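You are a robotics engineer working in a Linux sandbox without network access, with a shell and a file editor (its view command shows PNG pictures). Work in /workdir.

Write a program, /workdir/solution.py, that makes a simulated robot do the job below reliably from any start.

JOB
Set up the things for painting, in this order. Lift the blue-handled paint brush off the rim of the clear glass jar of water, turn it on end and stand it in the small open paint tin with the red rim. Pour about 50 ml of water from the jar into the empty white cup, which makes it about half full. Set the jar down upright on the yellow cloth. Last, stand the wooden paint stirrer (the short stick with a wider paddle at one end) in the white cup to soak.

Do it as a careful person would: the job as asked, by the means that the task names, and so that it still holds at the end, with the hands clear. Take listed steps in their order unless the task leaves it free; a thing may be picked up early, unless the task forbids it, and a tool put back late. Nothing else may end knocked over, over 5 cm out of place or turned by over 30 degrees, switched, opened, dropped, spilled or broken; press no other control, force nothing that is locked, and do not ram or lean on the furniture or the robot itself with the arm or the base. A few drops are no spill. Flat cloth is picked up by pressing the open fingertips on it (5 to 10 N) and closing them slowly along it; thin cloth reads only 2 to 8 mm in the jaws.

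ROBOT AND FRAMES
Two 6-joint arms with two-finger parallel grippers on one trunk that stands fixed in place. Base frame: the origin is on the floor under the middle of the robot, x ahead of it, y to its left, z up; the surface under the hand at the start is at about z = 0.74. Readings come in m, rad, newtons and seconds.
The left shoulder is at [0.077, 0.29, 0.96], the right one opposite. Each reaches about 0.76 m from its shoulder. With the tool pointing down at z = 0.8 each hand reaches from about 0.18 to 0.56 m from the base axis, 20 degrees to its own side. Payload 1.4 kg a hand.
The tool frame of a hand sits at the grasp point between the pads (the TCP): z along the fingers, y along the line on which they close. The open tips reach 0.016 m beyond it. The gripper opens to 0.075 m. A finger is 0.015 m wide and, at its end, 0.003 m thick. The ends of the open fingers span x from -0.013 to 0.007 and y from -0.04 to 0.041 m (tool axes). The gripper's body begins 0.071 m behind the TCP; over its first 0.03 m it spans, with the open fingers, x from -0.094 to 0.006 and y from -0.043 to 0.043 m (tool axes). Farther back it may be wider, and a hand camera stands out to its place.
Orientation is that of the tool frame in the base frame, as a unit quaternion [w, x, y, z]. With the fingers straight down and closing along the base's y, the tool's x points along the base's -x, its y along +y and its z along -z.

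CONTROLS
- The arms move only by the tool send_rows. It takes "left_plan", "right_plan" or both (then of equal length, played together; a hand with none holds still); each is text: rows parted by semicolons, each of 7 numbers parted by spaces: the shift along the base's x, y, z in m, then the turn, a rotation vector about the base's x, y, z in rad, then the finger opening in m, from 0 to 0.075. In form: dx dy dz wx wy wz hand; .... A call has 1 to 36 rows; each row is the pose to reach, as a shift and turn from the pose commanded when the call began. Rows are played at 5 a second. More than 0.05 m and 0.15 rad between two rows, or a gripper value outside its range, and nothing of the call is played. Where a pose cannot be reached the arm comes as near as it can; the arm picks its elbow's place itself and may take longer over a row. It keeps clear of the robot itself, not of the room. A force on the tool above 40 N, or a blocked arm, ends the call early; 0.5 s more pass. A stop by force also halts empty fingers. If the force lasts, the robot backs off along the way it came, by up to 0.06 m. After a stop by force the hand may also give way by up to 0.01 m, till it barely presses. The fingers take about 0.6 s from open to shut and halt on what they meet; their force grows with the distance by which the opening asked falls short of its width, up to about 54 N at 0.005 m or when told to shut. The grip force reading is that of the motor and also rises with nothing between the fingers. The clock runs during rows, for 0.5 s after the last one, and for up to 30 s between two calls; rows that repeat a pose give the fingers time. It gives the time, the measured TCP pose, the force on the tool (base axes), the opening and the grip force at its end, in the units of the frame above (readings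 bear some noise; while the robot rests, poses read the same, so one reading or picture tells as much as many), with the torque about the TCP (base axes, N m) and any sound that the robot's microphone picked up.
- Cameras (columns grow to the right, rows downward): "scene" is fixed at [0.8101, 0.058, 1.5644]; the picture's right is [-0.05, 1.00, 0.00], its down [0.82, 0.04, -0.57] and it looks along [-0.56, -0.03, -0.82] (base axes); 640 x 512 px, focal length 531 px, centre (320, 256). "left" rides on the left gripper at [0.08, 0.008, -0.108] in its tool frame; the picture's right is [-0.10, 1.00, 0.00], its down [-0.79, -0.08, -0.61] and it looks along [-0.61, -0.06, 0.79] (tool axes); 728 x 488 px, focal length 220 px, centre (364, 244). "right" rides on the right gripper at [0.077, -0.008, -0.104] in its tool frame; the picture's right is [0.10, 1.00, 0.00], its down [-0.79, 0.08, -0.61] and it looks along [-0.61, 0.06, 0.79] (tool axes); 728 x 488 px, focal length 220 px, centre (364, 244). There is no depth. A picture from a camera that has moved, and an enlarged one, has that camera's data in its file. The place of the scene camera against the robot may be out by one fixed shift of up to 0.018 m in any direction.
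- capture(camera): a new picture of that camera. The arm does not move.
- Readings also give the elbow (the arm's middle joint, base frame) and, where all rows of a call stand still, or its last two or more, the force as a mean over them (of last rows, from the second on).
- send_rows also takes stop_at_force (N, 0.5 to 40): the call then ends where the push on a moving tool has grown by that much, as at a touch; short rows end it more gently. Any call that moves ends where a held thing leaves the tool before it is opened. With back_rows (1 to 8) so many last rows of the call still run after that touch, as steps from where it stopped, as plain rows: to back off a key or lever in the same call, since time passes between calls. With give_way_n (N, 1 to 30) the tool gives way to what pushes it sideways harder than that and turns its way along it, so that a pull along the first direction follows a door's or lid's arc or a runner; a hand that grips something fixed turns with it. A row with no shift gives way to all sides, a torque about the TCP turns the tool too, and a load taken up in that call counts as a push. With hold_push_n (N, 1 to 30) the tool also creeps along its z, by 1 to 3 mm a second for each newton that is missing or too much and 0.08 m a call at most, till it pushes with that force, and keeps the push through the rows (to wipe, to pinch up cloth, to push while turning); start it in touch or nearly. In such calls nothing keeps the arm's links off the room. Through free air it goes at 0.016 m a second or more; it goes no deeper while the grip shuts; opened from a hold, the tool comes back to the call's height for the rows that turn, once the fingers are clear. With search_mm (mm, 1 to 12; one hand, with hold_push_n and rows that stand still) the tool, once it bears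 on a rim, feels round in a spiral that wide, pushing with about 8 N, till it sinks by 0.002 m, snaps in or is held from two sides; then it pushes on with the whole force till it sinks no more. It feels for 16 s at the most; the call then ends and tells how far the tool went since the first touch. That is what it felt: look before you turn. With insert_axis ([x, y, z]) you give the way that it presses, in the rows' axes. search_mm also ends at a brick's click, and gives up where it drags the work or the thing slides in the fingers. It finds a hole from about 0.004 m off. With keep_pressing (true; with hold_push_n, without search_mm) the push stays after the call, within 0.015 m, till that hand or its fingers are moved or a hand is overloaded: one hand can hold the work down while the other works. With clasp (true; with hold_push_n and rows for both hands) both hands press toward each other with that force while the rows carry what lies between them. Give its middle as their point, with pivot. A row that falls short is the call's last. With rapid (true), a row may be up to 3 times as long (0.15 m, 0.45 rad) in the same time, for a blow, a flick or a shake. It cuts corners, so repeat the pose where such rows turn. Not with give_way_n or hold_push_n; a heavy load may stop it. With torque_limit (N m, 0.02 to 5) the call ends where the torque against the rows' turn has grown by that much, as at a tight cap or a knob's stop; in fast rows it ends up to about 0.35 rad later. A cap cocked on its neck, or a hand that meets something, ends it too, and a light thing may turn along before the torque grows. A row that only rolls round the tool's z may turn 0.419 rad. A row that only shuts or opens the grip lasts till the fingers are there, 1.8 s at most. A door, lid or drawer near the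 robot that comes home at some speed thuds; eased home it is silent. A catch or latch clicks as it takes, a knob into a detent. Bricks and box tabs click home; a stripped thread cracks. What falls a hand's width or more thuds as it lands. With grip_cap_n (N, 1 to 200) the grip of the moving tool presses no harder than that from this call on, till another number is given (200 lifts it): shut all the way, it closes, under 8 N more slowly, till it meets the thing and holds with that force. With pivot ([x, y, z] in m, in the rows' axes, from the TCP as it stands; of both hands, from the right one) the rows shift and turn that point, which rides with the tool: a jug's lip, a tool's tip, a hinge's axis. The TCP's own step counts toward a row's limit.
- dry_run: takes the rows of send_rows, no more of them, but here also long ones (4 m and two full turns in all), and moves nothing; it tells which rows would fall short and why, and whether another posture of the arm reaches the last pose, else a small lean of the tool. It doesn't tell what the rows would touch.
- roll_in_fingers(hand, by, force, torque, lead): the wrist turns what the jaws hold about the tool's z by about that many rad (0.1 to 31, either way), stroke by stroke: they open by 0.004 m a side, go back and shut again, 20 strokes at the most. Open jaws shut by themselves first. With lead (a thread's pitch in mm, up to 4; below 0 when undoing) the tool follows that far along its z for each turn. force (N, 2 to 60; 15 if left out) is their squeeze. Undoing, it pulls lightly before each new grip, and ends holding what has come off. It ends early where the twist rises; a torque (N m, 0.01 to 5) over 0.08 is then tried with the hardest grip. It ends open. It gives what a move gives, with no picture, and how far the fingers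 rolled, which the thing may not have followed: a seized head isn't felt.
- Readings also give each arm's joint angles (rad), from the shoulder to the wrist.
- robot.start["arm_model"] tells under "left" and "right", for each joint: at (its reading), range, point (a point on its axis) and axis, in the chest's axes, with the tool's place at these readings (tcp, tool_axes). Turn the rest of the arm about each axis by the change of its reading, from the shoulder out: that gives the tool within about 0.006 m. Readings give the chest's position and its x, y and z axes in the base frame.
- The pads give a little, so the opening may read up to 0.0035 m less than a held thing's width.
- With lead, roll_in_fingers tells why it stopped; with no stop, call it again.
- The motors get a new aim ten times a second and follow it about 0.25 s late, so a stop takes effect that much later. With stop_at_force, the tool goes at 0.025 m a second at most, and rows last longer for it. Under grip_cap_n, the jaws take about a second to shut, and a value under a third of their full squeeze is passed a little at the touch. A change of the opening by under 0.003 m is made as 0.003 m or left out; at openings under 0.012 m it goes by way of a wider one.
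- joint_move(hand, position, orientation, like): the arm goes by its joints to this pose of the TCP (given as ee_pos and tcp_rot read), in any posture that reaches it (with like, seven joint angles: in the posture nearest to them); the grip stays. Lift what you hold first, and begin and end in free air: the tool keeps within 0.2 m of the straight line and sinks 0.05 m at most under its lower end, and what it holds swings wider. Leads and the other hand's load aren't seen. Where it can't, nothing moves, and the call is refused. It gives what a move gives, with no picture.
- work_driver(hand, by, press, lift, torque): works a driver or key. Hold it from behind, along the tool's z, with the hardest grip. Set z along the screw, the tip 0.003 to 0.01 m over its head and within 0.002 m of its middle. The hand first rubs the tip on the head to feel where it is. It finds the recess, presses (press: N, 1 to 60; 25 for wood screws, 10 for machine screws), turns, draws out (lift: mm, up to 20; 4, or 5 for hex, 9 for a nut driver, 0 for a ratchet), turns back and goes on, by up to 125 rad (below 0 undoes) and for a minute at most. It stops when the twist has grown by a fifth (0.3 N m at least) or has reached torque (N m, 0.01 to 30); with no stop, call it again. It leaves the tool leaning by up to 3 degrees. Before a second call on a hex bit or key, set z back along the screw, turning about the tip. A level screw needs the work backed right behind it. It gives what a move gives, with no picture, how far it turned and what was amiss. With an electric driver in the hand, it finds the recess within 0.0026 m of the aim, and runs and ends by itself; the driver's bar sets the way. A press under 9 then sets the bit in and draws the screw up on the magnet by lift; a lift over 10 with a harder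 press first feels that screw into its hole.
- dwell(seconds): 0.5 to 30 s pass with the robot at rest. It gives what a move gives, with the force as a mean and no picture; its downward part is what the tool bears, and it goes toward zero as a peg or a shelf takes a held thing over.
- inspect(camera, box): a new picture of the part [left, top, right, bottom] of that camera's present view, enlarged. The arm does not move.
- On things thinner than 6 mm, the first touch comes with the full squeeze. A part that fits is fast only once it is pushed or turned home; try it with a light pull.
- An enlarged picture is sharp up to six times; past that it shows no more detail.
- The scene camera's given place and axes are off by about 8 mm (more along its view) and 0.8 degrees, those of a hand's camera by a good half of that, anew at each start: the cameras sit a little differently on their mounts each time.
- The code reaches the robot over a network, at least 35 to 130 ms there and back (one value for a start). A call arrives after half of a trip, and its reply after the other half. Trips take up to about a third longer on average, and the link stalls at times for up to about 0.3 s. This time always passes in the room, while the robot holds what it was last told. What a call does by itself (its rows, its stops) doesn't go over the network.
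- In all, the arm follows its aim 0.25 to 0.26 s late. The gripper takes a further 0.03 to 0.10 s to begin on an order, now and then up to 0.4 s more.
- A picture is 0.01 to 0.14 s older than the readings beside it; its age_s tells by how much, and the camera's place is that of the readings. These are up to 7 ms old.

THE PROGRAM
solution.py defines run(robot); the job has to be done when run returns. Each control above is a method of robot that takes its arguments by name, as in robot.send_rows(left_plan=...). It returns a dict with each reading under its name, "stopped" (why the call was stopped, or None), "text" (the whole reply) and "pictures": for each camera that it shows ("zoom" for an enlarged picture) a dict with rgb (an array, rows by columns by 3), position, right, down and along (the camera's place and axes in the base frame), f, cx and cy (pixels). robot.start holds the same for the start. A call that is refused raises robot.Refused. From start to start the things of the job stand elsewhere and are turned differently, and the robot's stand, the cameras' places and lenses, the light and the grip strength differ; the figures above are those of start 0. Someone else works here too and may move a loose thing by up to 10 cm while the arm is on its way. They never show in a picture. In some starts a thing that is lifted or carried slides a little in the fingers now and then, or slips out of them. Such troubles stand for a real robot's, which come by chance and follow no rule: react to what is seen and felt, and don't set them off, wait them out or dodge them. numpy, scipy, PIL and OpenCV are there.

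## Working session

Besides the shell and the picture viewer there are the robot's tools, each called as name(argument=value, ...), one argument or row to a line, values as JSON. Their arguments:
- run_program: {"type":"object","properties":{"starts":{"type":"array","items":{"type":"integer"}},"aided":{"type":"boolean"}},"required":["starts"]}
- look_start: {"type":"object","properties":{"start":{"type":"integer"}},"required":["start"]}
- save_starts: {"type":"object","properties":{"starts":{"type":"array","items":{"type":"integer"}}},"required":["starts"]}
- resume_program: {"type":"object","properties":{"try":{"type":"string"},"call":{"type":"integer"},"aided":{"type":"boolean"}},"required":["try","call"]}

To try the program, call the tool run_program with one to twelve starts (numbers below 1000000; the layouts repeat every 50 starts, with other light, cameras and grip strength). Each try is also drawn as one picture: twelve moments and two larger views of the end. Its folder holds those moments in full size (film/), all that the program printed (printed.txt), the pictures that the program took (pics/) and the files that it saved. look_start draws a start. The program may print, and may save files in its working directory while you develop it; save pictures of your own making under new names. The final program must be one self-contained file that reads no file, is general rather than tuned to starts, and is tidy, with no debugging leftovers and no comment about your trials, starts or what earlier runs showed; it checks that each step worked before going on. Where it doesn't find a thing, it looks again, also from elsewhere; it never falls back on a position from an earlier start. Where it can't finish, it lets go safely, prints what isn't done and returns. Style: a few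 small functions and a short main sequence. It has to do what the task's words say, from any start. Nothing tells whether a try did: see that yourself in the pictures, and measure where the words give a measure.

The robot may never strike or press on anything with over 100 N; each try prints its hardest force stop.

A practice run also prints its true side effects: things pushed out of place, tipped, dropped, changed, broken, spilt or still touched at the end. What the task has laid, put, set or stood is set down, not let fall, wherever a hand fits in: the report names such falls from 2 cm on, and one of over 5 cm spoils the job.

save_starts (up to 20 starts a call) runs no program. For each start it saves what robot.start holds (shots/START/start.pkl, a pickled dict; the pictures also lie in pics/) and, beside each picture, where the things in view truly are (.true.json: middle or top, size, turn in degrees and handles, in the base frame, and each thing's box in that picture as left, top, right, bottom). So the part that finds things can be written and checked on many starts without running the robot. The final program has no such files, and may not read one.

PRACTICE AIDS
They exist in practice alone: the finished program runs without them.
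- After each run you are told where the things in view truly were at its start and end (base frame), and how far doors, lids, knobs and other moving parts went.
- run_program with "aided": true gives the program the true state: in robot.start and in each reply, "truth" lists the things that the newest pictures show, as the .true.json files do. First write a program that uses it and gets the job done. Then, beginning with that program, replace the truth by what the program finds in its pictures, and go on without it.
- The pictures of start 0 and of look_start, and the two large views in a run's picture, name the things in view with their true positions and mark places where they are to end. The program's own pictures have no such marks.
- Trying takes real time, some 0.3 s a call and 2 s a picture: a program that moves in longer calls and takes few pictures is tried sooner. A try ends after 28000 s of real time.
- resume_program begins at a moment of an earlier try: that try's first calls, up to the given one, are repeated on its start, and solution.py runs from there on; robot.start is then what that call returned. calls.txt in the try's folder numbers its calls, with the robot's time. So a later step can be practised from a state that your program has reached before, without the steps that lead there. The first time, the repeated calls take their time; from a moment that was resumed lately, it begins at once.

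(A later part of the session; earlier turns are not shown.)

```bash
cd /workdir/dev && wc -l parts/* && cat parts/80_sticks.py
```

```text
  109 parts/10_geometry.py
  180 parts/20_arm.py
  149 parts/30_views.py
  109 parts/40_rig.py
  161 parts/50_outline.py
  168 parts/60_bench.py
  161 parts/70_plan.py
  275 parts/80_sticks.py
  208 parts/85_jar.py
   59 parts/90_main.py
 1579 total
# ---------------------------------------------------------------- picking up and putting down

def opening_for(shape):
    return 0.034 if shape.colour else OPEN


def approach(grasp):
    """The poses through which a hand goes to a grasp and lifts off from it."""
    return np.stack([backed(grasp, 0.08), backed(grasp, 0.04), grasp, raised(grasp, 0.04)], -3)


def pick_up(bench, arm, shape, grasp):
    """Goes to a thing, looks at it again from close by, grips it and lifts it."""
    planned = bench.places[shape]
    grasp = inv(planned) @ grasp
    park(bench, bench.rig.other(arm))
    arm.opening = opening_for(shape)
    travel(bench, arm, backed(planned @ grasp, 0.08))
    for distance, tolerance in ((0.046, 0.02), (0, 0.008)):
        tool = bench.confirm(shape) @ grasp
        on_bench = tool[2, 3] < BENCH + 0.02
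        if arm.reach(raised(backed(tool, distance), 0.003 * on_bench), 0.4) > tolerance:
            bench.blocked.append(tool)
            let_go(arm, opening_for(shape))
            raise Retry(f'something is in the way to the {shape.name}')
    if on_bench:
        arm.grip(0.02)
        arm.touch_down(0.012)
        arm.line(raised(arm.pose(), 0.002), 0.2)
    arm.grip(0)
    if not shape.least_width < arm.width < 2 * shape.radius + 0.005:
        let_go(arm, opening_for(shape))
        raise Retry(f'the fingers missed the {shape.name}')
    arm.held = shape, inv(arm.pose()) @ bench.places.pop(shape)
    arm.line(raised(arm.pose(), 0.04), 0.3)


def holder(bench, shape):
    return next((arm for arm in bench.rig.arms if arm.held and arm.held[0] is shape), None)


def check_grip(bench, arm):
    """Looks whether the held thing has slid or turned in the fingers, notes how it sits, and tells how sure that is."""
    (shape, grip), tool = arm.held, arm.pose()
    views, options = bench.close_views(shape, tool @ grip), []
    for shift, turn, doubt in ((0.002, 0, 0), (0.018, 0, 0.05), (0.012, 0.35, 0.17 if shape.colour else 0.07)):
        pose = refine(views, shape, tool @ grip, tool, [shift, 0.001, shift, 0, turn, 0])
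        options.append((certainty(views, shape, pose)[0], doubt, pose))
    score, _, pose = max(options, key=lambda option: option[0] - option[1])
    if score > 0.35:
        arm.held = shape, inv(tool) @ pose
    return score


def tool_for(arm, pose):
    """Where the tool must be to bring the held thing to a pose."""
    return pose @ inv(arm.held[1])


def release(bench, arm, floor, drift=(0, 0, 0)):
    """Lowers the held thing till a floor at about this height bears it, and lets go."""
    shape = arm.held[0]
    if not arm.touch_down(0.05, drift):
        raise Retry(f'there is nothing under the {shape.name}')
    if shape is BRUSH and arm.held_pose()[2, 3] > floor + 0.003:
        arm.touch_down(0.02, drift)
    bench.places[shape] = raised(arm.held_pose(), floor - arm.held_pose()[2, 3])
    let_go(arm, opening_for(shape))


def let_go(arm, opening):
    """Opens the fingers and draws them back."""
    if arm.held:
        arm.grip(min(arm.width + 0.008, opening))
    arm.held = None
    arm.grip(opening)
    arm.line(backed(arm.pose(), 0.07), 0.4)


def hover(bench, arm, rest):
    travel(bench, arm, tool_for(arm, raised(rest, 0.04)), 0.6)
    check_grip(bench, arm)


def set_down(bench, arm, rest):
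    """Puts the held thing down from where it hovers."""
    arm.reach(tool_for(arm, raised(rest, 0.008)), 0.3)
    release(bench, arm, rest[2, 3])


def best_rest(bench, arm, held, start, spots, against):
    """The merit and pose of the best of these spots for a thing so held, coming from the tool pose start."""
    shape, grip = held
    which, heading = grid(np.argsort(against)[:40], HEADINGS)
    rests = lying(shape, spots[which] + 0.006 * Z, heading) if shape.colour else frame(spots[which]) @ spin(2, heading)
    tools = raised(rests, 0.012 * bool(shape.colour)) @ inv(grip)
    values = np.minimum(merit(bench, arm, approach(tools), opening_for(shape), spare=[shape]).min(1),
                        bench.distance(apply(rests, shape.skin), [shape]).min(1))
    ranks = values + (values > 0) * (directness(arm, start, tools) - against[which] * (values > 0.009))
    return values[ranks.argmax()], rests[ranks.argmax()]


def put_aside(bench, arm):
    """Puts the held thing down on a free part of the bench near the hand."""
    spots = PLAN[::25, ::25][IN_REACH[::25, ::25] & (PLAN[::25, ::25, 0] > 0.3)]
    spots = spots[np.minimum(bench.distance(spots, []), bench.from_cloth(spots)) > 0.06]
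    against = 0.03 * np.linalg.norm((spots - arm.pose()[:3, 3])[:, :2], axis=1)
    value, rest = best_rest(bench, arm, arm.held, arm.pose(), spots, against)
    if value <= 0:
        raise Trouble(f'there is no room to put the {arm.held[0].name} down')
    hover(bench, arm, rest)
    set_down(bench, arm, rest)


# ---------------------------------------------------------------- standing a stick in a vessel

# The top-heavy brush may tip out of the low tin as it leans over, so it is stood upright on its end: brought up to
# the wall and eased off it again. The stirrer leans across the cup. For each: the lean, how far off centre it
# passes the rim, and how it drifts outward as it sinks to the floor.
STANCE = {TIN: (0, 0.022, -0.16), CUP: (rad(24), 0.017, 0.15)}
VESSEL_FLOOR = 0.003


def stick_grasps(stick, place, backs, slants, rolls=(-20, -10, 0, 10, 20)):
    """Grasps this far from the handle's end, slanting toward the foot, and what counts against each."""
    back, slant, roll, flip = grid(backs, rad(slants), rad(rolls), [0, np.pi])
    tools = (place @ slide(z=stick.length - back) @ spin(2, roll) @ spin(1, -np.pi / 2 - slant)
             @ spin(2, flip) @ slide(0.003, 0, -0.004))
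    sunk = np.maximum(BENCH + 0.001 - apply(tools, hand_balls(0.008)[[0, 1, 10, 11], :3])[..., 2].min(-1), 0)
    against = np.where(sunk > 0, 0.008 * abs(slant) + 0.06 * roll ** 2, 0.004 * abs(slant - rad(30)) + 0.01 * abs(roll))
    return raised(tools, sunk), against + 0.1 * abs(back - 0.034)


def rated_grasps(bench, stick, place, backs, slants):
    """Merit, cost, arm and tool pose of each grasp of a stick that is in reach, best first."""
    tools, against = stick_grasps(stick, place, backs, slants)
    options = []
    for arm in bench.rig.arms:
        values = merit(bench, arm, approach(tools), opening_for(stick), spare=[stick]).min(1)
        options += [(value, cost, arm, tool) for value, cost, tool in zip(values, against, tools) if value > 0]
    return sorted(options, key=lambda option: option[1] - option[0])


def stances(vessel, place, heading, twist):
    """A stick over a vessel, at its rim, down in it, leaning a little above the floor, and on the floor."""
    last, off, _ = STANCE[vessel]
    lean = np.array([min(last, rad(15))] * 3 + [last] * 2)
    foot = np.array([vessel.length + 0.02, vessel.length, 0.018, 0.014, VESSEL_FLOOR])
    across = (foot - 0.5 * vessel.length) * np.tan(lean)
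    across[3:] = off - (vessel.length - VESSEL_FLOOR) * np.tan(last)
    heading, twist = np.asarray(heading)[..., None], np.asarray(twist)[..., None]
    return frame(place[:3, 3]) @ spin(2, heading) @ slide(across, 0, foot) @ spin(1, lean) @ spin(2, twist)


def best_stance(bench, arm, stick, grip, vessel):
    """The merit and poses of the best way to stand a stick so gripped in the vessel."""
    heading, twist = grid(HEADINGS, [0, np.pi])
    poses = stances(vessel, bench.places[vessel], heading, twist)
    tools = poses @ inv(grip)
    tools = np.concatenate([tools, backed(tools[:, -1:], 0.07)], 1)
    value = merit(bench, arm, tools, opening_for(stick), spare=[stick]).min(1)
    if JAR in bench.places:
        tips = apply(poses[:, -1], [stick.length * Z])[:, 0]
        away = sum(np.linalg.norm((tips - place)[:, :2], axis=1) * weight
                   for place, weight in ((bench.places[JAR][:3, 3], 1), (arm.base()[:3, 3], 0.5)))
        value -= 0.05 * (away.max() - away) * (value > 0.008)
    return value.max(), poses[value.argmax()]


def best_stick_grasp(bench, stick, vessel):
    """The merit, arm and grasp with which a stick is best picked up and stood in the vessel."""
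    place, best = bench.places[stick], (-1, 0, None, None)
    for value, cost, arm, tool in rated_grasps(bench, stick, place, [0.014, 0.024, 0.034, 0.046], [-10, 0, 10, 20, 30, 40]):
        if value - cost > best[0]:
            value = min(value, best_stance(bench, arm, stick, inv(tool) @ place, vessel)[0] + 0.003)
            best = max(best, (value - cost, value, arm, tool), key=lambda option: option[0])
    return best[1:]


def handiness(bench, stick, vessel, rests):
    """How well a stick could be picked up from each of these level poses and stood in the vessel."""
    grasps = inv(rests[0]) @ stick_grasps(stick, rests[0], [0.034], [10, 30], [0])[0]
    return np.max([np.minimum(merit(bench, arm, approach(rests @ grasp), opening_for(stick), spare=[stick]).min(1),
                              best_stance(bench, arm, stick, inv(grasp), vessel)[0])
                   for arm in bench.rig.arms for grasp in grasps], 0)


def best_shift(bench, stick, vessel):
    """An arm, a grasp and a handier resting place for a stick that cannot be taken as it lies."""
    place = bench.places[stick]
    middle = stick.middle(place)
    dx, dy, turn = grid(span(0.16, 0.04), span(0.2, 0.04), rad(span(90, 30)))
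    middles = np.c_[dx + middle[0], dy + middle[1], np.full(len(dx), BENCH + 0.005)]
    rests = lying(stick, middles, turn + np.arctan2(-place[1, 2], -place[0, 2]))
    skins = apply(rests, stick.skin)
    free = np.min([bench.distance(skins, [stick]), bench.from_cloth(skins), skins[..., 0] - 0.22], (0, 2)) > 0.03
    handy = np.where(free, handiness(bench, stick, vessel, rests), -1)
    rests, ways_off, handy = rests[handy > 0], np.hypot(dx, dy)[handy > 0], handy[handy > 0]
    best = (0, None, None, None)
    for value, cost, arm, tool in rated_grasps(bench, stick, place, np.arange(0.01, stick.length, 0.02), span(30, 15))[:12]:
        values = np.minimum(handy, merit(bench, arm, approach(rests @ inv(place) @ tool), opening_for(stick), spare=[stick]).min(1))
        values = np.minimum(values, value + 0.005) - 0.02 * ways_off
        if len(values) and values.max() > best[0]:
            best = values.max(), arm, tool, rests[values.argmax()]
    if not best[1]:
        raise Trouble(f'no hand can get at the {stick.name}')
    return best[1:]


def shift(bench, stick, vessel):
    """Lays a stick down where it can be taken by its handle."""
    arm, grasp, rest = best_shift(bench, stick, vessel)
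    pick_up(bench, arm, stick, grasp)
    hover(bench, arm, rest)
    set_down(bench, arm, rest)


def put_in(bench, arm, vessel):
    """Turns the held stick on end, lowers it into the vessel, leans it over and lets go."""
    stick, planned = arm.held[0], bench.places[vessel]
    value, poses = best_stance(bench, arm, *arm.held, vessel)
    if value <= 0:
        raise Awkward(f'the {stick.name} cannot be brought to the {vessel.name}')
    travel(bench, arm, tool_for(arm, raised(poses[0], 0.01)))
    poses = inv(planned) @ poses
    for pose in poses[:2]:
        check_grip(bench, arm)
        arm.reach(tool_for(arm, bench.confirm(vessel) @ pose), 0.3)
    down, leaning = bench.places[vessel] @ poses[2:4]
    arm.line(tool_for(arm, down), 0.25)
    arm.line(tool_for(arm, leaning), 0.2)
    outward = unit((stick.middle(leaning) - bench.places[vessel][:3, 3]) * (X + Y))
    release(bench, arm, BENCH + VESSEL_FLOOR, STANCE[vessel][2] * outward)
    park(bench, arm)


def stands_in(bench, stick, vessel):
    """Whether the stick is seen to rise out of the vessel; if so, notes how it leans."""
    place = frame(bench.find(vessel)[:3, 3])
    views = bench.views(stick, place[:3, 3] + stick.length / 2 * Z, 0.1 + stick.length)
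    heading, lean, off = grid(rad(np.arange(0, 360, 4)), rad(np.arange(0, 48, 2)), span(0.018, 0.006))
    poses = place @ spin(2, heading) @ slide(off, 0, 0.004) @ spin(1, lean)
    poses = poses[abs(off + vessel.length * np.tan(lean)) < vessel.radius]
    handle = HANDLE[stick]
    pose = poses[best_of(views, handle.edges, poses, 0.003)[0]]
    pose = refine(views, handle, pose, frame(stick.middle(pose)), [0.006, 0.006, 0.004, 0.08, 0.08, 0])
    stands = certainty(views, handle, pose)[0] >= handle.enough
    if stands:
        bench.places[stick] = pose
    return stands


def take_stick(bench, stick, vessel):
    """Picks a stick up so that it can be stood in the vessel, and tells with which arm."""
    bench.find(stick)
    value, arm, grasp = best_stick_grasp(bench, stick, vessel)
    if value < 0.008:
        shift(bench, stick, vessel)
        raise Retry(f'the {stick.name} had to be laid where it is easier to take')
    pick_up(bench, arm, stick, grasp)
    return arm


def stand_in(bench, stick, vessel):
    """Stands a stick in a vessel, from wherever it is."""
    arm = holder(bench, stick)
    if not arm and stick not in bench.places and stands_in(bench, stick, vessel):
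        return
    bench.find(vessel)
    put_in(bench, arm or take_stick(bench, stick, vessel), vessel)
    if not stands_in(bench, stick, vessel):
        del bench.places[stick]
        raise Retry(f'the {stick.name} has not stayed in the {vessel.name}')
```

```bash
cd /workdir/dev && cat parts/90_main.py && cat parts/50_outline.py
```

```text
# ---------------------------------------------------------------- the job

STEPS = [('stand the brush in the tin', lambda bench: stand_in(bench, BRUSH, TIN)),
         ('pour 50 ml of water into the cup', pour),
         ('set the jar on the cloth', set_jar_down),
         ('stand the stirrer in the cup', lambda bench: stand_in(bench, STIRRER, CUP))]


def survey(rig):
    bench = Bench(rig)
    for shape in (TIN, CUP, BRUSH):
        bench.find(shape)
    bench.places[JAR] = slide(*BRUSH.middle(bench.places[BRUSH])[:2], BENCH)
    for shape in (JAR, STIRRER):
        bench.find(shape)
    bench.map_clutter()
    bench.find_cloth()
    return bench


def free_hands(bench):
    """Puts down whatever is held and takes both hands out of the way."""
    for arm in bench.rig.arms:
        if arm.held:
            put_aside(bench, arm)
        park(bench, arm)


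def persist(step, bench):
    """Does a step, and takes it up anew where something has moved or slipped."""
    awkward = False
    for _ in range(8):
        try:
            if awkward:
                free_hands(bench)
            return step(bench)
        except (Retry, bench.rig.robot.Refused) as reason:
            print(f'{reason}; trying again')
            awkward = isinstance(reason, Awkward)
    raise Trouble('it went wrong too often')


def run(robot):
    bench, left = None, list(STEPS)
    try:
        rig = Rig(robot)
        calibrate(rig)
        bench = survey(rig)
        while left:
            persist(left[0][1], bench)
            print('done:', left.pop(0)[0])
        for stick, vessel in ((BRUSH, TIN), (STIRRER, CUP)):
            if not stands_in(bench, stick, vessel):
                raise Trouble(f'the {stick.name} no longer stands in the {vessel.name}')
    except (Trouble, Retry, robot.Refused) as reason:
        print(f'stopping: {reason}', *(f'not done: {name}' for name, _ in left), sep='\n')
        if bench:
            with contextlib.suppress(Trouble):
                persist(free_hands, bench)
# ---------------------------------------------------------------- outlines
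#
# A thing's pose has its origin at the foot (for a stick: the working end) and its z along the
# thing. Its outline is a list of edges: points, directions and tone. The points are given along
# the thing's axis, across the line of sight, and toward the camera. The directions lead out of
# the tone; for a 'line', which may be light or dark, they run along it.

def arc(radius, height, middle, half, tone, outward=1):
    """Part of a circle about the axis; angles are degrees from the side that faces the camera."""
    angle = rad(np.linspace(middle - half, middle + half, half // 6))
    out = np.c_[0 * angle, np.sin(angle), np.cos(angle)]
    normals = outward * (out - np.cos(angle)[:, None] * X) * [0.7, 1, 0.7]
    return radius * out + height * X, np.cross(X, out) if tone == 'line' else normals, tone


def flanks(foot, head, count, tone, vague=1):
    """Both sides between two (radius, height) pairs; vague ones are felt for in longer steps."""
    radius, height = np.linspace(foot, head, count).T
    sign = np.repeat([1, -1], count)
    points = np.c_[np.tile(height, 2), np.tile(radius, 2) * sign, 0 * sign]
    return points, np.outer(vague * sign, X if tone == 'line' else Y), tone


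def end(height, half, outward, tone):
    across = np.linspace(-half, half, 5)
    return np.outer(across, Y) + height * X, np.tile(outward * X, (5, 1)), tone


class Shape:
    """A vessel, or a stick if the colour of its handle is given."""

    def __init__(self, name, radius, length, detail, enough, edges, sure=None, colour=None, mass=0.0, slope=0.0):
        self.name, self.radius, self.length, self.edges, self.colour = name, radius, length, edges, colour
        self.detail, self.enough = detail, enough       # size of its finest feature; score that counts as found
        self.sure = sure or enough                      # the same at a new place, where it may be a lookalike
        self.slope = slope                              # by which a stick lies toward its thinner end
        self.mass, self.least_width = mass, 0.003 if colour else 1.7 * radius
        angle, height = grid(rad(np.arange(0, 360, 120 if colour else 45)), np.linspace(0, length, 9 if colour else 4))
        self.skin = np.c_[radius * np.cos(angle), radius * np.sin(angle), height]

    def middle(self, pose):
        return pose[..., :3, 3] + pose[..., :3, 2] * self.length / 2

    def distance(self, pose, points):
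        local = apply(inv(pose), points)
        out = np.hypot(local[..., 0], local[..., 1]) - self.radius
        over = abs(local[..., 2] - self.length / 2) - self.length / 2
        return np.hypot(np.maximum(out, 0), np.maximum(over, 0)) + np.minimum(np.maximum(out, over), 0)


CUP = Shape('cup', 0.027, 0.060, detail=0.002, enough=0.6, sure=0.68, edges=[
    arc(0.027, 0.060, 180, 90, 'bright'), arc(0.0195, 0.0, 0, 65, 'white'),
    flanks((0.0205, 0.008), (0.0265, 0.055), 7, 'white')])
TIN = Shape('tin', 0.028, 0.045, detail=0.0015, enough=0.55, edges=[
    arc(0.028, 0.045, 180, 120, 'red'), arc(0.0253, 0.045, 0, 80, 'red', -1), arc(0.0253, 0.045, 0, 60, 'white'),
    arc(0.0255, 0.040, 180, 60, 'red', -1), arc(0.0267, 0.004, 0, 50, 'red')])
JAR = Shape('jar', 0.032, 0.085, detail=0.0018, enough=0.45, mass=0.3, edges=[
    arc(0.0274, 0.085, 0, 175, 'line'), arc(0.0305, 0.003, 0, 80, 'line'), flanks((0.0315, 0.008), (0.0318, 0.068), 9, 'line'),
    arc(0.0295, 0.003, 0, 60, 'water'), flanks((0.0295, 0.006), (0.0295, 0.03), 4, 'water')])
BRUSH = Shape('brush', 0.008, 0.158, detail=0.0025, enough=0.55, colour='blue', slope=rad(0.8), edges=[
    flanks((0.006, 0.054), (0.0045, 0.154), 12, 'blue'), end(0.050, 0.003, -1, 'blue'), end(0.158, 0.002, 1, 'blue'),
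    flanks((0.007, 0.008), (0.007, 0.042), 4, 'pale', vague=3), end(0.0, 0.003, -1, 'pale')])
STIRRER = Shape('stirrer', 0.005, 0.122, detail=0.002, enough=0.58, sure=0.65, colour='wood', edges=[
    flanks((0.004, 0.030), (0.004, 0.118), 11, 'wood'), flanks((0.007, 0.003), (0.007, 0.021), 4, 'wood'),
    end(0.0, 0.003, -1, 'wood'), end(0.122, 0.002, 1, 'wood')])
HANDLE = {stick: Shape(stick.name, stick.radius, stick.length, stick.detail, enough, [
    flanks((0.0045, stick.length - 0.05), (0.0042, stick.length - 0.004), 9, stick.colour),
    end(stick.length, 0.002, 1, stick.colour)]) for stick, enough in ((BRUSH, 0.75), (STIRRER, 0.45))}


def fits(view, edges, poses, step):
    """For each pose, how well the picture shows the edges (-1 to 1), and what part of them it could show."""
    pixels = step * view.lens[0, 0] / max(np.median(view.depth(poses[:, :3, 3])), 0.08)
    images = {tone: blur(view.tones[tone], max(0.55 * pixels, 0.5)) for _, _, tone in edges}
    total = np.zeros((2, len(poses)))
    for part in (slice(first, first + 3000) for first in range(0, len(poses), 3000)):
        feet, axes = poses[part, :3, 3], poses[part, :3, 2]
        across = unit(np.cross(view.eye - feet, axes))
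        bases = np.stack([axes, across, np.cross(axes, across)], 1)
        for points, directions, tone in edges:
            inside, outside = (view.project(feet[:, None] + (points + sign * step * directions) @ bases) for sign in (-1, 1))
            if tone == 'line':
                dx, dy = np.moveaxis(unit(outside - inside), 2, 0)
                rise = 2.5 * (pick(images[tone], (inside + outside) / 2) * np.dstack([dx ** 2 - dy ** 2, 2 * dx * dy])).sum(2)
            else:
                rise = 1.3 * (pick(images[tone], inside) - pick(images[tone], outside))
            seen = pick(view.open, inside) * pick(view.open, outside)
            total[:, part] += (np.tanh(rise) * seen).sum(1), seen.sum(1)
    return total / sum(len(points) for points, _, _ in edges)


def best_of(views, edges, poses, step):
    """The order of the poses, from the one that fits all views best."""
    return np.argsort(-sum(view.weight * fits(view, edges, poses, step)[0] for view in views))


def scatter(count, spread):
    return np.random.default_rng(0).uniform(-1, 1, (count, 6)) * spread


def refine(views, shape, pose, about, spread):
    """Shifts and turns a pose, in the frame about and by up to spread, till it fits the views best."""
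    for count, size, step, keep in ((9000, 1, 1.2, 1), (2000, 0.3, 0.8, 5), (1000, 0.1, 0.6, 20)):
        moves = size * scatter(count, spread)
        best = best_of(views, shape.edges, about @ nudge(moves) @ inv(about) @ pose, step * shape.detail)
        move = nudge(moves[best[:keep]].mean(0))
        pose, about = about @ move @ inv(about) @ pose, about @ move
    return pose


def certainty(views, shape, pose):
    """How well the views, each allowed to be a little out, show the thing; and how much of it they could."""
    poses = nudge(scatter(400, [0.003] * 3 + [0] * 3)) @ pose
    results = [fits(view, shape.edges, poses, 0.7 * shape.detail) for view in views]
    totals, seen = np.transpose([result[:, result[0].argmax()] for result in results])
    weights = [view.weight for view in views]
    return totals @ weights / (seen @ weights + 1e-6) * min(seen.sum() / 0.6, 1), seen.sum()


def propped(views, shape, pose):
    """Fits a stick anew, at any slope, within the plane in which the view that shows it best sees it."""
    eye = max(views, key=lambda view: certainty([view], shape, pose)[0]).eye
    middle = shape.middle(pose)
    pose = refine(views, shape, pose, pointing(middle, pose[:3, 2], eye - middle), [0.05, 0.002, 0.045, 0.03, 0.6, 0])
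    pose = refine(views, shape, pose, pose @ slide(z=shape.length / 2), [0.006, 0.006, 0.01, 0.08, 0.08, 0])
    return pointing(pose[:3, 3], pose[:3, 2], Z)


def lying(shape, middles, headings):
    """Poses of a stick that lies on something level, with x pointing up."""
    return frame(middles) @ (spin(2, headings) @ spin(1, -np.pi / 2 - shape.slope) @ slide(z=-shape.length / 2))


def candidates(views, shape, heights, area):
    """Poses in an area of the plan, with a stick's middle or a vessel's foot at these heights."""
    if not shape.colour:
        return frame(PLAN[area & (np.indices(area.shape).sum(0) % 2 == 0)])
    middles = []
    for height in heights:
        places, thin, seen = PLAN + height * Z, 0, 0.5
        for view in views:
            coloured = view.sample(np.minimum(view.tones[shape.colour], 1.5) * view.open, places)
            thin += view.weight ** 0.5 * cv2.morphologyEx(coloured, cv2.MORPH_TOPHAT, np.ones((15, 15)))
            seen += view.weight ** 0.5 * view.sample(view.open, places)
        thin = (thin / seen * area)[::2, ::2]
        middles += list(places[::2, ::2][thin >= max(0.15, np.sort(thin, None)[-1500])])
    return lying(shape, np.reshape(middles, (-1, 1, 3)), rad(np.arange(0, 360, 3))).reshape(-1, 4, 4)


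def likeliest(views, shape, poses, count):
    """Those of the poses, well apart, at which the views look most like the thing."""
    if not len(poses):
        return poses
    totals, seen = sum(view.weight * fits(view, shape.edges, poses, 1.2 * shape.detail) for view in views)
    order, middles, chosen = np.argsort(-totals / (seen + 0.7)), shape.middle(poses), []
    while len(order) and len(chosen) < count:
        chosen.append(order[0])
        order = order[np.linalg.norm(middles - middles[order[0]], axis=1)[order] > 0.035]
    return poses[chosen]
```

```bash
cd /workdir/dev && cat parts/60_bench.py parts/85_jar.py
```

```text
# ---------------------------------------------------------------- the things on the bench

HEADINGS = rad(np.arange(0, 360, 15))
LOOKOUTS = SURVEY[[1, 3, 5]]
IN_REACH = (abs(PLAN[..., 0] - 0.46) < 0.32) & (abs(PLAN[..., 1]) < 0.48)


class Bench:
    """Where the things are, as last seen."""

    def __init__(self, rig):
        self.rig = rig
        self.places = {}
        self.cloth = None
        self.blocked = []       # tool poses on the way to which a hand has met something
        self.readings, self.poured = [], 0      # of the water in the jar; millilitres in the cup
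        self.clutter = np.ones(PLAN.shape[:2], np.float32)      # distance to the nearest other object

    def all_places(self):
        held = [(arm.held[0], arm.held_pose()) for arm in self.rig.arms if arm.held]
        return list(self.places.items()) + held

    def views(self, shape=None, point=None, size=None):
        """Pictures round a point from all cameras that face it, with what may hide the shape marked."""
        views = []
        for eye in [None] + self.rig.arms:
            if point is None or self.rig.faces(eye, point):
                view = self.rig.look(eye, point, size)
                far = 9 if point is None else np.linalg.norm(point - view.eye)
                for centres, radii in [body for arm in self.rig.arms for body in bodies(arm, arm is not eye)]:
                    if np.linalg.norm(centres - view.eye, axis=1).min() < far:
                        view.hide(centres, radii + 0.001)
                for other, pose in self.all_places():
                    if other is not shape and np.linalg.norm(other.middle(pose) - view.eye) < far - 0.01:
                        view.hide(apply(pose, other.skin), 0.001)
                view.weight = np.clip(0.25 / far, 0.5, 1) ** 2 if eye else 1
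                views.append(view)
        return views

    def close_views(self, shape, pose):
        return self.views(shape, shape.middle(pose), 0.07 + 0.85 * shape.length)

    def close_look(self, shape, pose):
        """The best fit of a resting thing near a pose, with its certainty and how much of it was in view."""
        views, middle = self.close_views(shape, pose), pose @ slide(z=shape.length / 2)

        def rated(fit):
            score, seen = certainty(views, shape, fit)
            return fit, score * (apply(fit, shape.skin)[:, 2].min() > BENCH - 0.01), seen

        def witnesses(fit):
            return sum(certainty([view], shape, fit)[0] > 0.4 for view in views)

        if not shape.colour:
            return rated(refine(views, shape, pose, middle, [0.03, 0.03, 0, 0, 0, 0]))
        same, flipped = (rated(refine(views, shape, middle @ spin(0, turn) @ inv(middle) @ pose, middle,
                                      [0, 0.012, 0.05, 0.1, 0, 0])) for turn in (0, np.pi))
        best = flipped if flipped[1] * min(flipped[2] / (same[2] + 1e-6), 1) > same[1] + 0.05 else same
        if 0.2 < best[1] < 0.75:
            slanted = [rated(propped(views, shape, fit[0])) for fit in (same, flipped)]
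            better = [fit for fit in slanted if fit[1] > best[1] + 0.12 and witnesses(fit[0]) > 1]
            best = max(better, key=lambda fit: fit[1] * fit[2], default=best)
        return best

    def search(self, shape, around):
        """Looks for a thing round a point, or everywhere, then closely at the likeliest places; tells whether it is found."""
        area = IN_REACH if around is None else np.linalg.norm((PLAN - around)[..., :2], axis=-1) < 0.14
        if not shape.colour:
            area = area & (self.distance(PLAN, [shape, BRUSH, STIRRER]) > 0.015)
        views = self.views(shape, around, 0.36)
        heights = (JAR.length + 0.006, 0.03, 0.006) if shape is BRUSH else (0.004,)
        poses = likeliest(views, shape, candidates(views, shape, heights, area), 4)
        pose, score, _ = max((self.close_look(shape, pose) for pose in poses), key=lambda fit: fit[1], default=(None, 0, 0))
        if score >= shape.sure:
            self.places[shape] = pose
        return score >= shape.sure

    def still_there(self, shape):
        """Whether a thing is seen about where it was, and how much of that place is in view."""
        pose, score, seen = self.close_look(shape, self.places[shape])
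        if score >= shape.enough:
            self.places[shape] = pose
        return score >= shape.enough, seen

    def outlooks(self, point=None):
        """Stops as the hands are, then with a full hand out of the way to a point, then with free hands at other posts."""
        yield
        for arm in self.rig.arms:
            if arm.held and point is not None:
                uncover(self, arm, point)
                yield
        for joints in [PARK, *LOOKOUTS]:
            for arm in self.rig.arms:
                if not arm.held and go_to_post(self, arm, joints):
                    yield
                    park(self, arm)

    def find(self, shape):
        """Finds a thing that stands or lies on the bench, wherever it has got to."""
        known = shape in self.places
        point = shape.middle(self.places[shape]) if known else None
        for _ in self.outlooks(point):
            if (known and (self.still_there(shape)[0] or self.search(shape, point))) or self.search(shape, None):
                return self.places[shape]
        raise Trouble(f'the {shape.name} is not to be seen')

    def confirm(self, shape):
        """The place of a thing, looked at once more just before the hand gets there."""
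        last = self.places[shape]
        found, seen = self.still_there(shape)
        found = found or (not shape.colour and self.search(shape, shape.middle(last)))
        shift, turn = np.linalg.norm(gap(last, self.places[shape]), axis=1)
        if shift > 0.015 or turn > rad(12) or (not found and seen > 0.4):
            raise Retry(f'the {shape.name} is not where it was')
        return self.places[shape]

    def find_cloth(self):
        """Notes places on the cloth, and how far each is from the cloth's edge."""
        yellow = np.zeros(PLAN.shape[:2], bool)
        for _ in self.outlooks(self.cloth and self.cloth[0].mean(0)):
            for view in self.views():
                yellow |= (view.sample(blur(view.tones['yellow'], 1), PLAN) > 1) & view.overlooks(PLAN, 2.5)
            inset = CELL * cv2.distanceTransform(np.pad(yellow, 1).astype(np.uint8), cv2.DIST_L2, 5)[1:-1, 1:-1]
            if inset.max() > 0.06:
                good = inset[::10, ::10] > 0.048
                self.cloth = PLAN[::10, ::10][good], inset[::10, ::10][good]
                return
        raise Trouble('the cloth is not to be seen')

    def from_cloth(self, points):
        spots, insets = self.cloth
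        return (np.linalg.norm((points[..., None, :] - spots)[..., :2], axis=-1) - insets).min(-1)

    def on_cloth(self, place):
        """Whether what can be seen of the bench all round a place for the jar is yellow."""
        ring = apply(frame(place[:3, 3]) @ spin(2, HEADINGS), [1.25 * JAR.radius * X])
        views = self.views(None, place[:3, 3], 0.16)
        yellow = np.any([view.sample(blur(view.tones['yellow'], 1), ring) > 0.7 for view in views], 0)
        seen = np.any([view.sample(cv2.erode(view.open, np.ones((15, 15))), ring) > 0.9 for view in views], 0)
        return (seen & ~yellow).sum() <= 0.15 * seen.sum()

    def map_clutter(self):
        """Notes where most views show something other than bare bench, cloth or the things of the job."""
        level, (votes, voters) = PLAN + 0.022 * Z, np.zeros((2, *PLAN.shape[:2]))
        views = [self.rig.look()] + [sighting.pop('view') for sighting in self.rig.sightings]
        while views:
            view = views.pop()
            for shape, pose in self.places.items():
                view.hide(apply(pose, shape.skin), 0.003)
            seen = (view.sample(view.open, level) > 0.99) & view.overlooks(level)
            voters += seen
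            votes += seen & (view.sample(np.maximum(bare_bench(view), view.tones['yellow'] > 1), level) > 0.99)
        free = (votes >= 0.28 * voters) | (PLAN[..., 0] < 0.27)
        for shape, pose in self.places.items():
            free |= shape.distance(pose, level) < 0.012
        free = cv2.morphologyEx(free.astype(np.uint8), cv2.MORPH_CLOSE, np.ones((11, 11)))
        self.clutter = CELL * cv2.distanceTransform(free, cv2.DIST_L2, 5)

    def distance(self, points, spare):
        """From points to the nearest thing; other objects are taken to be as high as the tin."""
        i, j = np.moveaxis(np.clip(cell_of(points), 0, np.array(self.clutter.shape) - 1).astype(int), -1, 0)
        nearest = np.hypot(self.clutter[i, j], np.maximum(points[..., 2] - BENCH - TIN.length, 0))
        for shape, pose in self.places.items():
            if shape not in spare:
                nearest = np.minimum(nearest, shape.distance(pose, points))
        return nearest


# ---------------------------------------------------------------- the water

BORE, LIP, JAR_FLOOR = 0.0295, 0.0265, 0.003
WANTED, TOO_LITTLE = 50, 42         # millilitres
CLING, WEIR = 15.5, 0.34            # ml that stand above the lip at rest; ml/s for each further ml ** 1.5
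POUR_RATE, ROW = rad(7), 0.2        # rad/s; seconds


def gauge(bench, pose):
    """From each camera, the millilitres in the upright jar by the ring of the surface, and how far to trust that."""
    heights, readings = np.arange(0.02, 0.072, 0.00025), []
    for view in bench.close_views(JAR, pose):
        near = nudge(scatter(3000, [0.005] * 3 + [0] * 3)) @ pose
        seen = frame(near[best_of([view], JAR.edges, near, 0.001)[:10], :3, 3].mean(0), pose[:3, :3])
        scores = fits(view, [arc(BORE, 0, 0, 175, 'line')], frame(apply(seen, np.outer(heights, Z))), 0.0008)[0]
        flat = 1 - unit(view.eye - JAR.middle(pose))[2] ** 2
        readings.append((1e6 * np.pi * BORE ** 2 * (heights[scores.argmax()] - JAR_FLOOR), max(scores.max(), 0) * flat))
    return readings


def middle_reading(readings):
    values, trust = np.transpose(sorted(readings))
    return np.interp(trust.sum() / 2, np.cumsum(trust) - trust / 2, values)


def cup_bore(height):
    return 0.0183 + height / 8


def water_in_cup(bench):
    """The millilitres in the cup, by the water line on its far wall; None if no line is seen."""
    place = bench.places[CUP]
    view = bench.close_views(CUP, place)[0]
    pose = refine([view], CUP, place, place, [0.006, 0.006, 0, 0, 0, 0])
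    heights = np.arange(0.012, 0.052, 0.00025)
    scores = [fits(view, [arc(cup_bore(height), height, 180, 45, 'line')], pose[None], 0.001)[0, 0] for height in heights]
    if max(scores) > 0.55:
        return 1e6 * np.pi * 8 / 3 * (cup_bore(heights[np.argmax(scores)]) ** 3 - cup_bore(0) ** 3)
    return None


def capacity(tilts):
    """The millilitres that fit into the jar at these tilts."""
    across, height = grid(span(BORE, 0.0005), np.arange(JAR_FLOOR, JAR.length, 0.0005) + 0.00025)
    chord = 2 * np.sqrt(np.maximum(np.interp(height, [0.07, 0.082], [BORE, LIP]) ** 2 - across ** 2, 0))
    below = (height - JAR.length) * np.cos(tilts[:, None]) < (across - LIP) * np.sin(tilts[:, None])
    return 1e6 * 0.0005 ** 2 * (below @ chord)


def stroke(water, portion):
    """The tilts, row by row, that pour a portion in one steady go; a trickle would run down the glass."""
    tilts = rad(np.arange(0, 95, 0.5))
    holds = capacity(tilts) + CLING
    first = tilts[np.argmax(holds < water)] - rad(8)
    for last in tilts[tilts > first + rad(10)]:
        rows = np.r_[np.arange(last, first, -POUR_RATE * ROW)[::-1], np.linspace(last, first - rad(5), 8)]
        left = water
        for hold in np.interp(np.arange(0, len(rows), 0.1), np.arange(len(rows)), np.interp(rows, tilts, holds)):
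            left -= 0.1 * ROW * WEIR * max(left - hold, 0) ** 1.5
        if water - left > portion - 1:
            break
    return rows


# ---------------------------------------------------------------- the jar

TILTS = rad([0, 20, 40, 60, 80])
LIP_AHEAD = 0.003       # of the cup's middle, as a weak stream curls back under the lip


def pouring(cup, way, tilt):
    """Poses of the jar with its lip over the cup, just high enough to clear the cup's rim.

    The way is the heading of the pour, and how far the jar is turned about itself from it.
    """
    height = (0.011 + (CUP.radius + LIP_AHEAD) * np.cos(tilt)) / np.sin(np.maximum(tilt, 0.01))
    return (frame(cup[:3, 3]) @ spin(2, way[0]) @ slide(LIP_AHEAD, 0, CUP.length + np.minimum(height, JAR.length + 0.015))
            @ spin(1, tilt) @ slide(-0.028, 0, -JAR.length) @ spin(2, way[1]))


def central(values):
    """Merits by heading, with a slight gain for having good neighbours."""
    return values + 0.1 * (values > 0) * np.minimum(np.roll(values, 1, 0), np.roll(values, -1, 0)).clip(0)


def best_pour(bench, arm, grip, start):
    """The merit of the best way to pour with the jar so gripped, coming from the tool pose start, and that way."""
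    way = np.array(grid(HEADINGS, rad(span(90, 30))))
    tools = pouring(bench.places[CUP], way[..., None], TILTS) @ inv(grip)
    values = np.minimum(merit(bench, arm, tools, 2 * JAR.radius, spare=[JAR]),
                        merit(bench, arm, tools, 2 * JAR.radius, (JAR, grip), spare=[JAR, CUP])).min(1)
    ranks = central(values.reshape(len(HEADINGS), -1)).ravel()
    ranks += (values > 0) * (directness(arm, start, tools[:, 0]) + 0.003 * (np.pi / 2 - abs(way[1])))
    return values[ranks.argmax()], way[:, ranks.argmax()]


def best_on_cloth(bench, arm, grip, start):
    spots, insets = bench.cloth
    return best_rest(bench, arm, (JAR, grip), start, spots, 0.15 * (insets.max() - insets))


def best_jar_grasp(bench):
    """The arm and grasp with which the jar is best poured from, if that is yet to do, and set on the cloth."""
    place, options = frame(bench.places[JAR][:3, 3]), []
    for arm, down, flip in itertools.product(bench.rig.arms, rad([31, 37, 45, 55]), (0, np.pi)):
        grasp = slide(z=0.048) @ spin(1, np.pi / 2 + down) @ spin(2, flip) @ slide(0.003, 0, 0)
        values = central(merit(bench, arm, approach(place @ spin(2, HEADINGS) @ grasp), OPEN, spare=[JAR]).min(1))
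        for heading in HEADINGS[(values > 0) & (values >= np.roll(values, 1)) & (values > np.roll(values, -1))]:
            stages, tools = [values[HEADINGS == heading][0]], [place @ spin(2, heading) @ grasp]
            if bench.poured < TOO_LITTLE:
                value, way = best_pour(bench, arm, inv(grasp), tools[-1])
                stages, tools = stages + [value], tools + [pouring(bench.places[CUP], way, 0) @ grasp]
            value, rest = best_on_cloth(bench, arm, inv(grasp), tools[-1])
            stages, tools = stages + [value], tools + [rest @ grasp]
            direct = min(directness(arm, *pair) for pair in zip(tools, tools[1:]))
            if min(stages) > 0:
                options.append((min(stages) + 0.1 * sum(stages) + direct - 0.002 * down * flip, arm, heading, grasp))
    if not options:
        raise Trouble('no hand can take the jar to the cup and the cloth')
    _, arm, heading, grasp = max(options, key=lambda option: option[0])
    bench.places[JAR] = place @ spin(2, heading)
    return arm, bench.places[JAR] @ grasp


def take_jar(bench):
    """The arm that holds the jar, after picking it up if need be."""
    arm = holder(bench, JAR)
    if not arm:
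        bench.readings += gauge(bench, bench.find(JAR))
        bench.find_cloth()
        arm, grasp = best_jar_grasp(bench)
        pick_up(bench, arm, JAR, grasp)
    return arm


def check_tilt(bench, arm):
    """Measures how far the tipped jar truly leans, as each degree changes what runs out."""
    pose, angles = arm.held_pose(), rad(span(9, 0.5))
    about = pointing(JAR.middle(pose), pose[:3, 2], -Z)
    turned, scores = about @ spin(1, angles) @ inv(about) @ pose, -0.85 * abs(angles)
    for view in bench.close_views(JAR, pose):
        shifts = frame(np.transpose(grid(span(0.004, 0.0005), span(0.004, 0.0005))) @ view.pose[:3, :2].T)
        poses = (shifts @ turned[:, None]).reshape(-1, 4, 4)
        scores += fits(view, JAR.edges[:3], poses, 0.0012)[0].reshape(len(angles), -1).max(1)
    arm.held = JAR, inv(arm.pose()) @ turned[scores.argmax()]


def pour_portion(bench, arm, portion, shortfall):
    """Takes the jar to the cup, pours from it and rights it again; tells what was in it before."""
    value, way = best_pour(bench, arm, arm.held[1], arm.pose())
    if value <= 0:
        raise Awkward('the jar cannot be tipped over the cup')

    def joints(tilts):
        return arm.solve(tool_for(arm, pouring(bench.places[CUP], way, tilts)))

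    travel(bench, arm, tool_for(arm, pouring(bench.confirm(CUP), way, 0)), 0.6)
    arm.line(tool_for(arm, pouring(bench.confirm(CUP), way, 0)), 0.3)
    if check_grip(bench, arm) < JAR.enough:
        raise Awkward('the jar does not sit well in the fingers')
    water = middle_reading(bench.readings + gauge(bench, arm.held_pose()))
    tilts = stroke(water - shortfall, portion)
    try:
        arm.follow(joints(np.linspace(0, tilts[0], 25)), 0.5)
        check_grip(bench, arm)
        check_tilt(bench, arm)
        arm.line(tool_for(arm, pouring(bench.confirm(CUP), way, tilts[0])), 0.3)
        bench.readings = []
        arm.play(joints(tilts))
        bench.rig.robot.dwell(seconds=2)
    finally:
        if arm.held:
            arm.follow(joints(np.linspace(np.arccos(arm.held_pose()[2, 2]), 0, 25)), 0.5)
    return water


def pour(bench):
    """Pours into the cup, and adds to it if that gave too little."""
    bench.find(CUP)
    arm, shortfall = take_jar(bench), 0
    for _ in range(3):
        before = pour_portion(bench, arm, WANTED - bench.poured, shortfall)
        uncover(bench, arm, CUP.middle(bench.places[CUP]))
        bench.readings = gauge(bench, arm.held_pose())
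        bench.poured = water_in_cup(bench) or bench.poured + before - middle_reading(bench.readings)
        print(f'the cup holds about {bench.poured:.0f} ml')
        if bench.poured >= TOO_LITTLE:
            return
        shortfall += 0.2 * min(WANTED - bench.poured, 15)
    raise Trouble(f'only {bench.poured:.0f} ml have got into the cup')


def set_jar_down(bench):
    """Sets the jar on the cloth."""
    arm = take_jar(bench)
    bench.find_cloth()
    value, rest = best_on_cloth(bench, arm, arm.held[1], arm.pose())
    if value <= 0:
        raise Awkward('the jar cannot be brought to the cloth')
    hover(bench, arm, rest)
    if not bench.on_cloth(rest):
        raise Retry('the cloth is not where it was')
    set_down(bench, arm, rest)
    park(bench, arm)
    if not bench.on_cloth(bench.find(JAR)):
        raise Retry('the jar is not well on the cloth')
```

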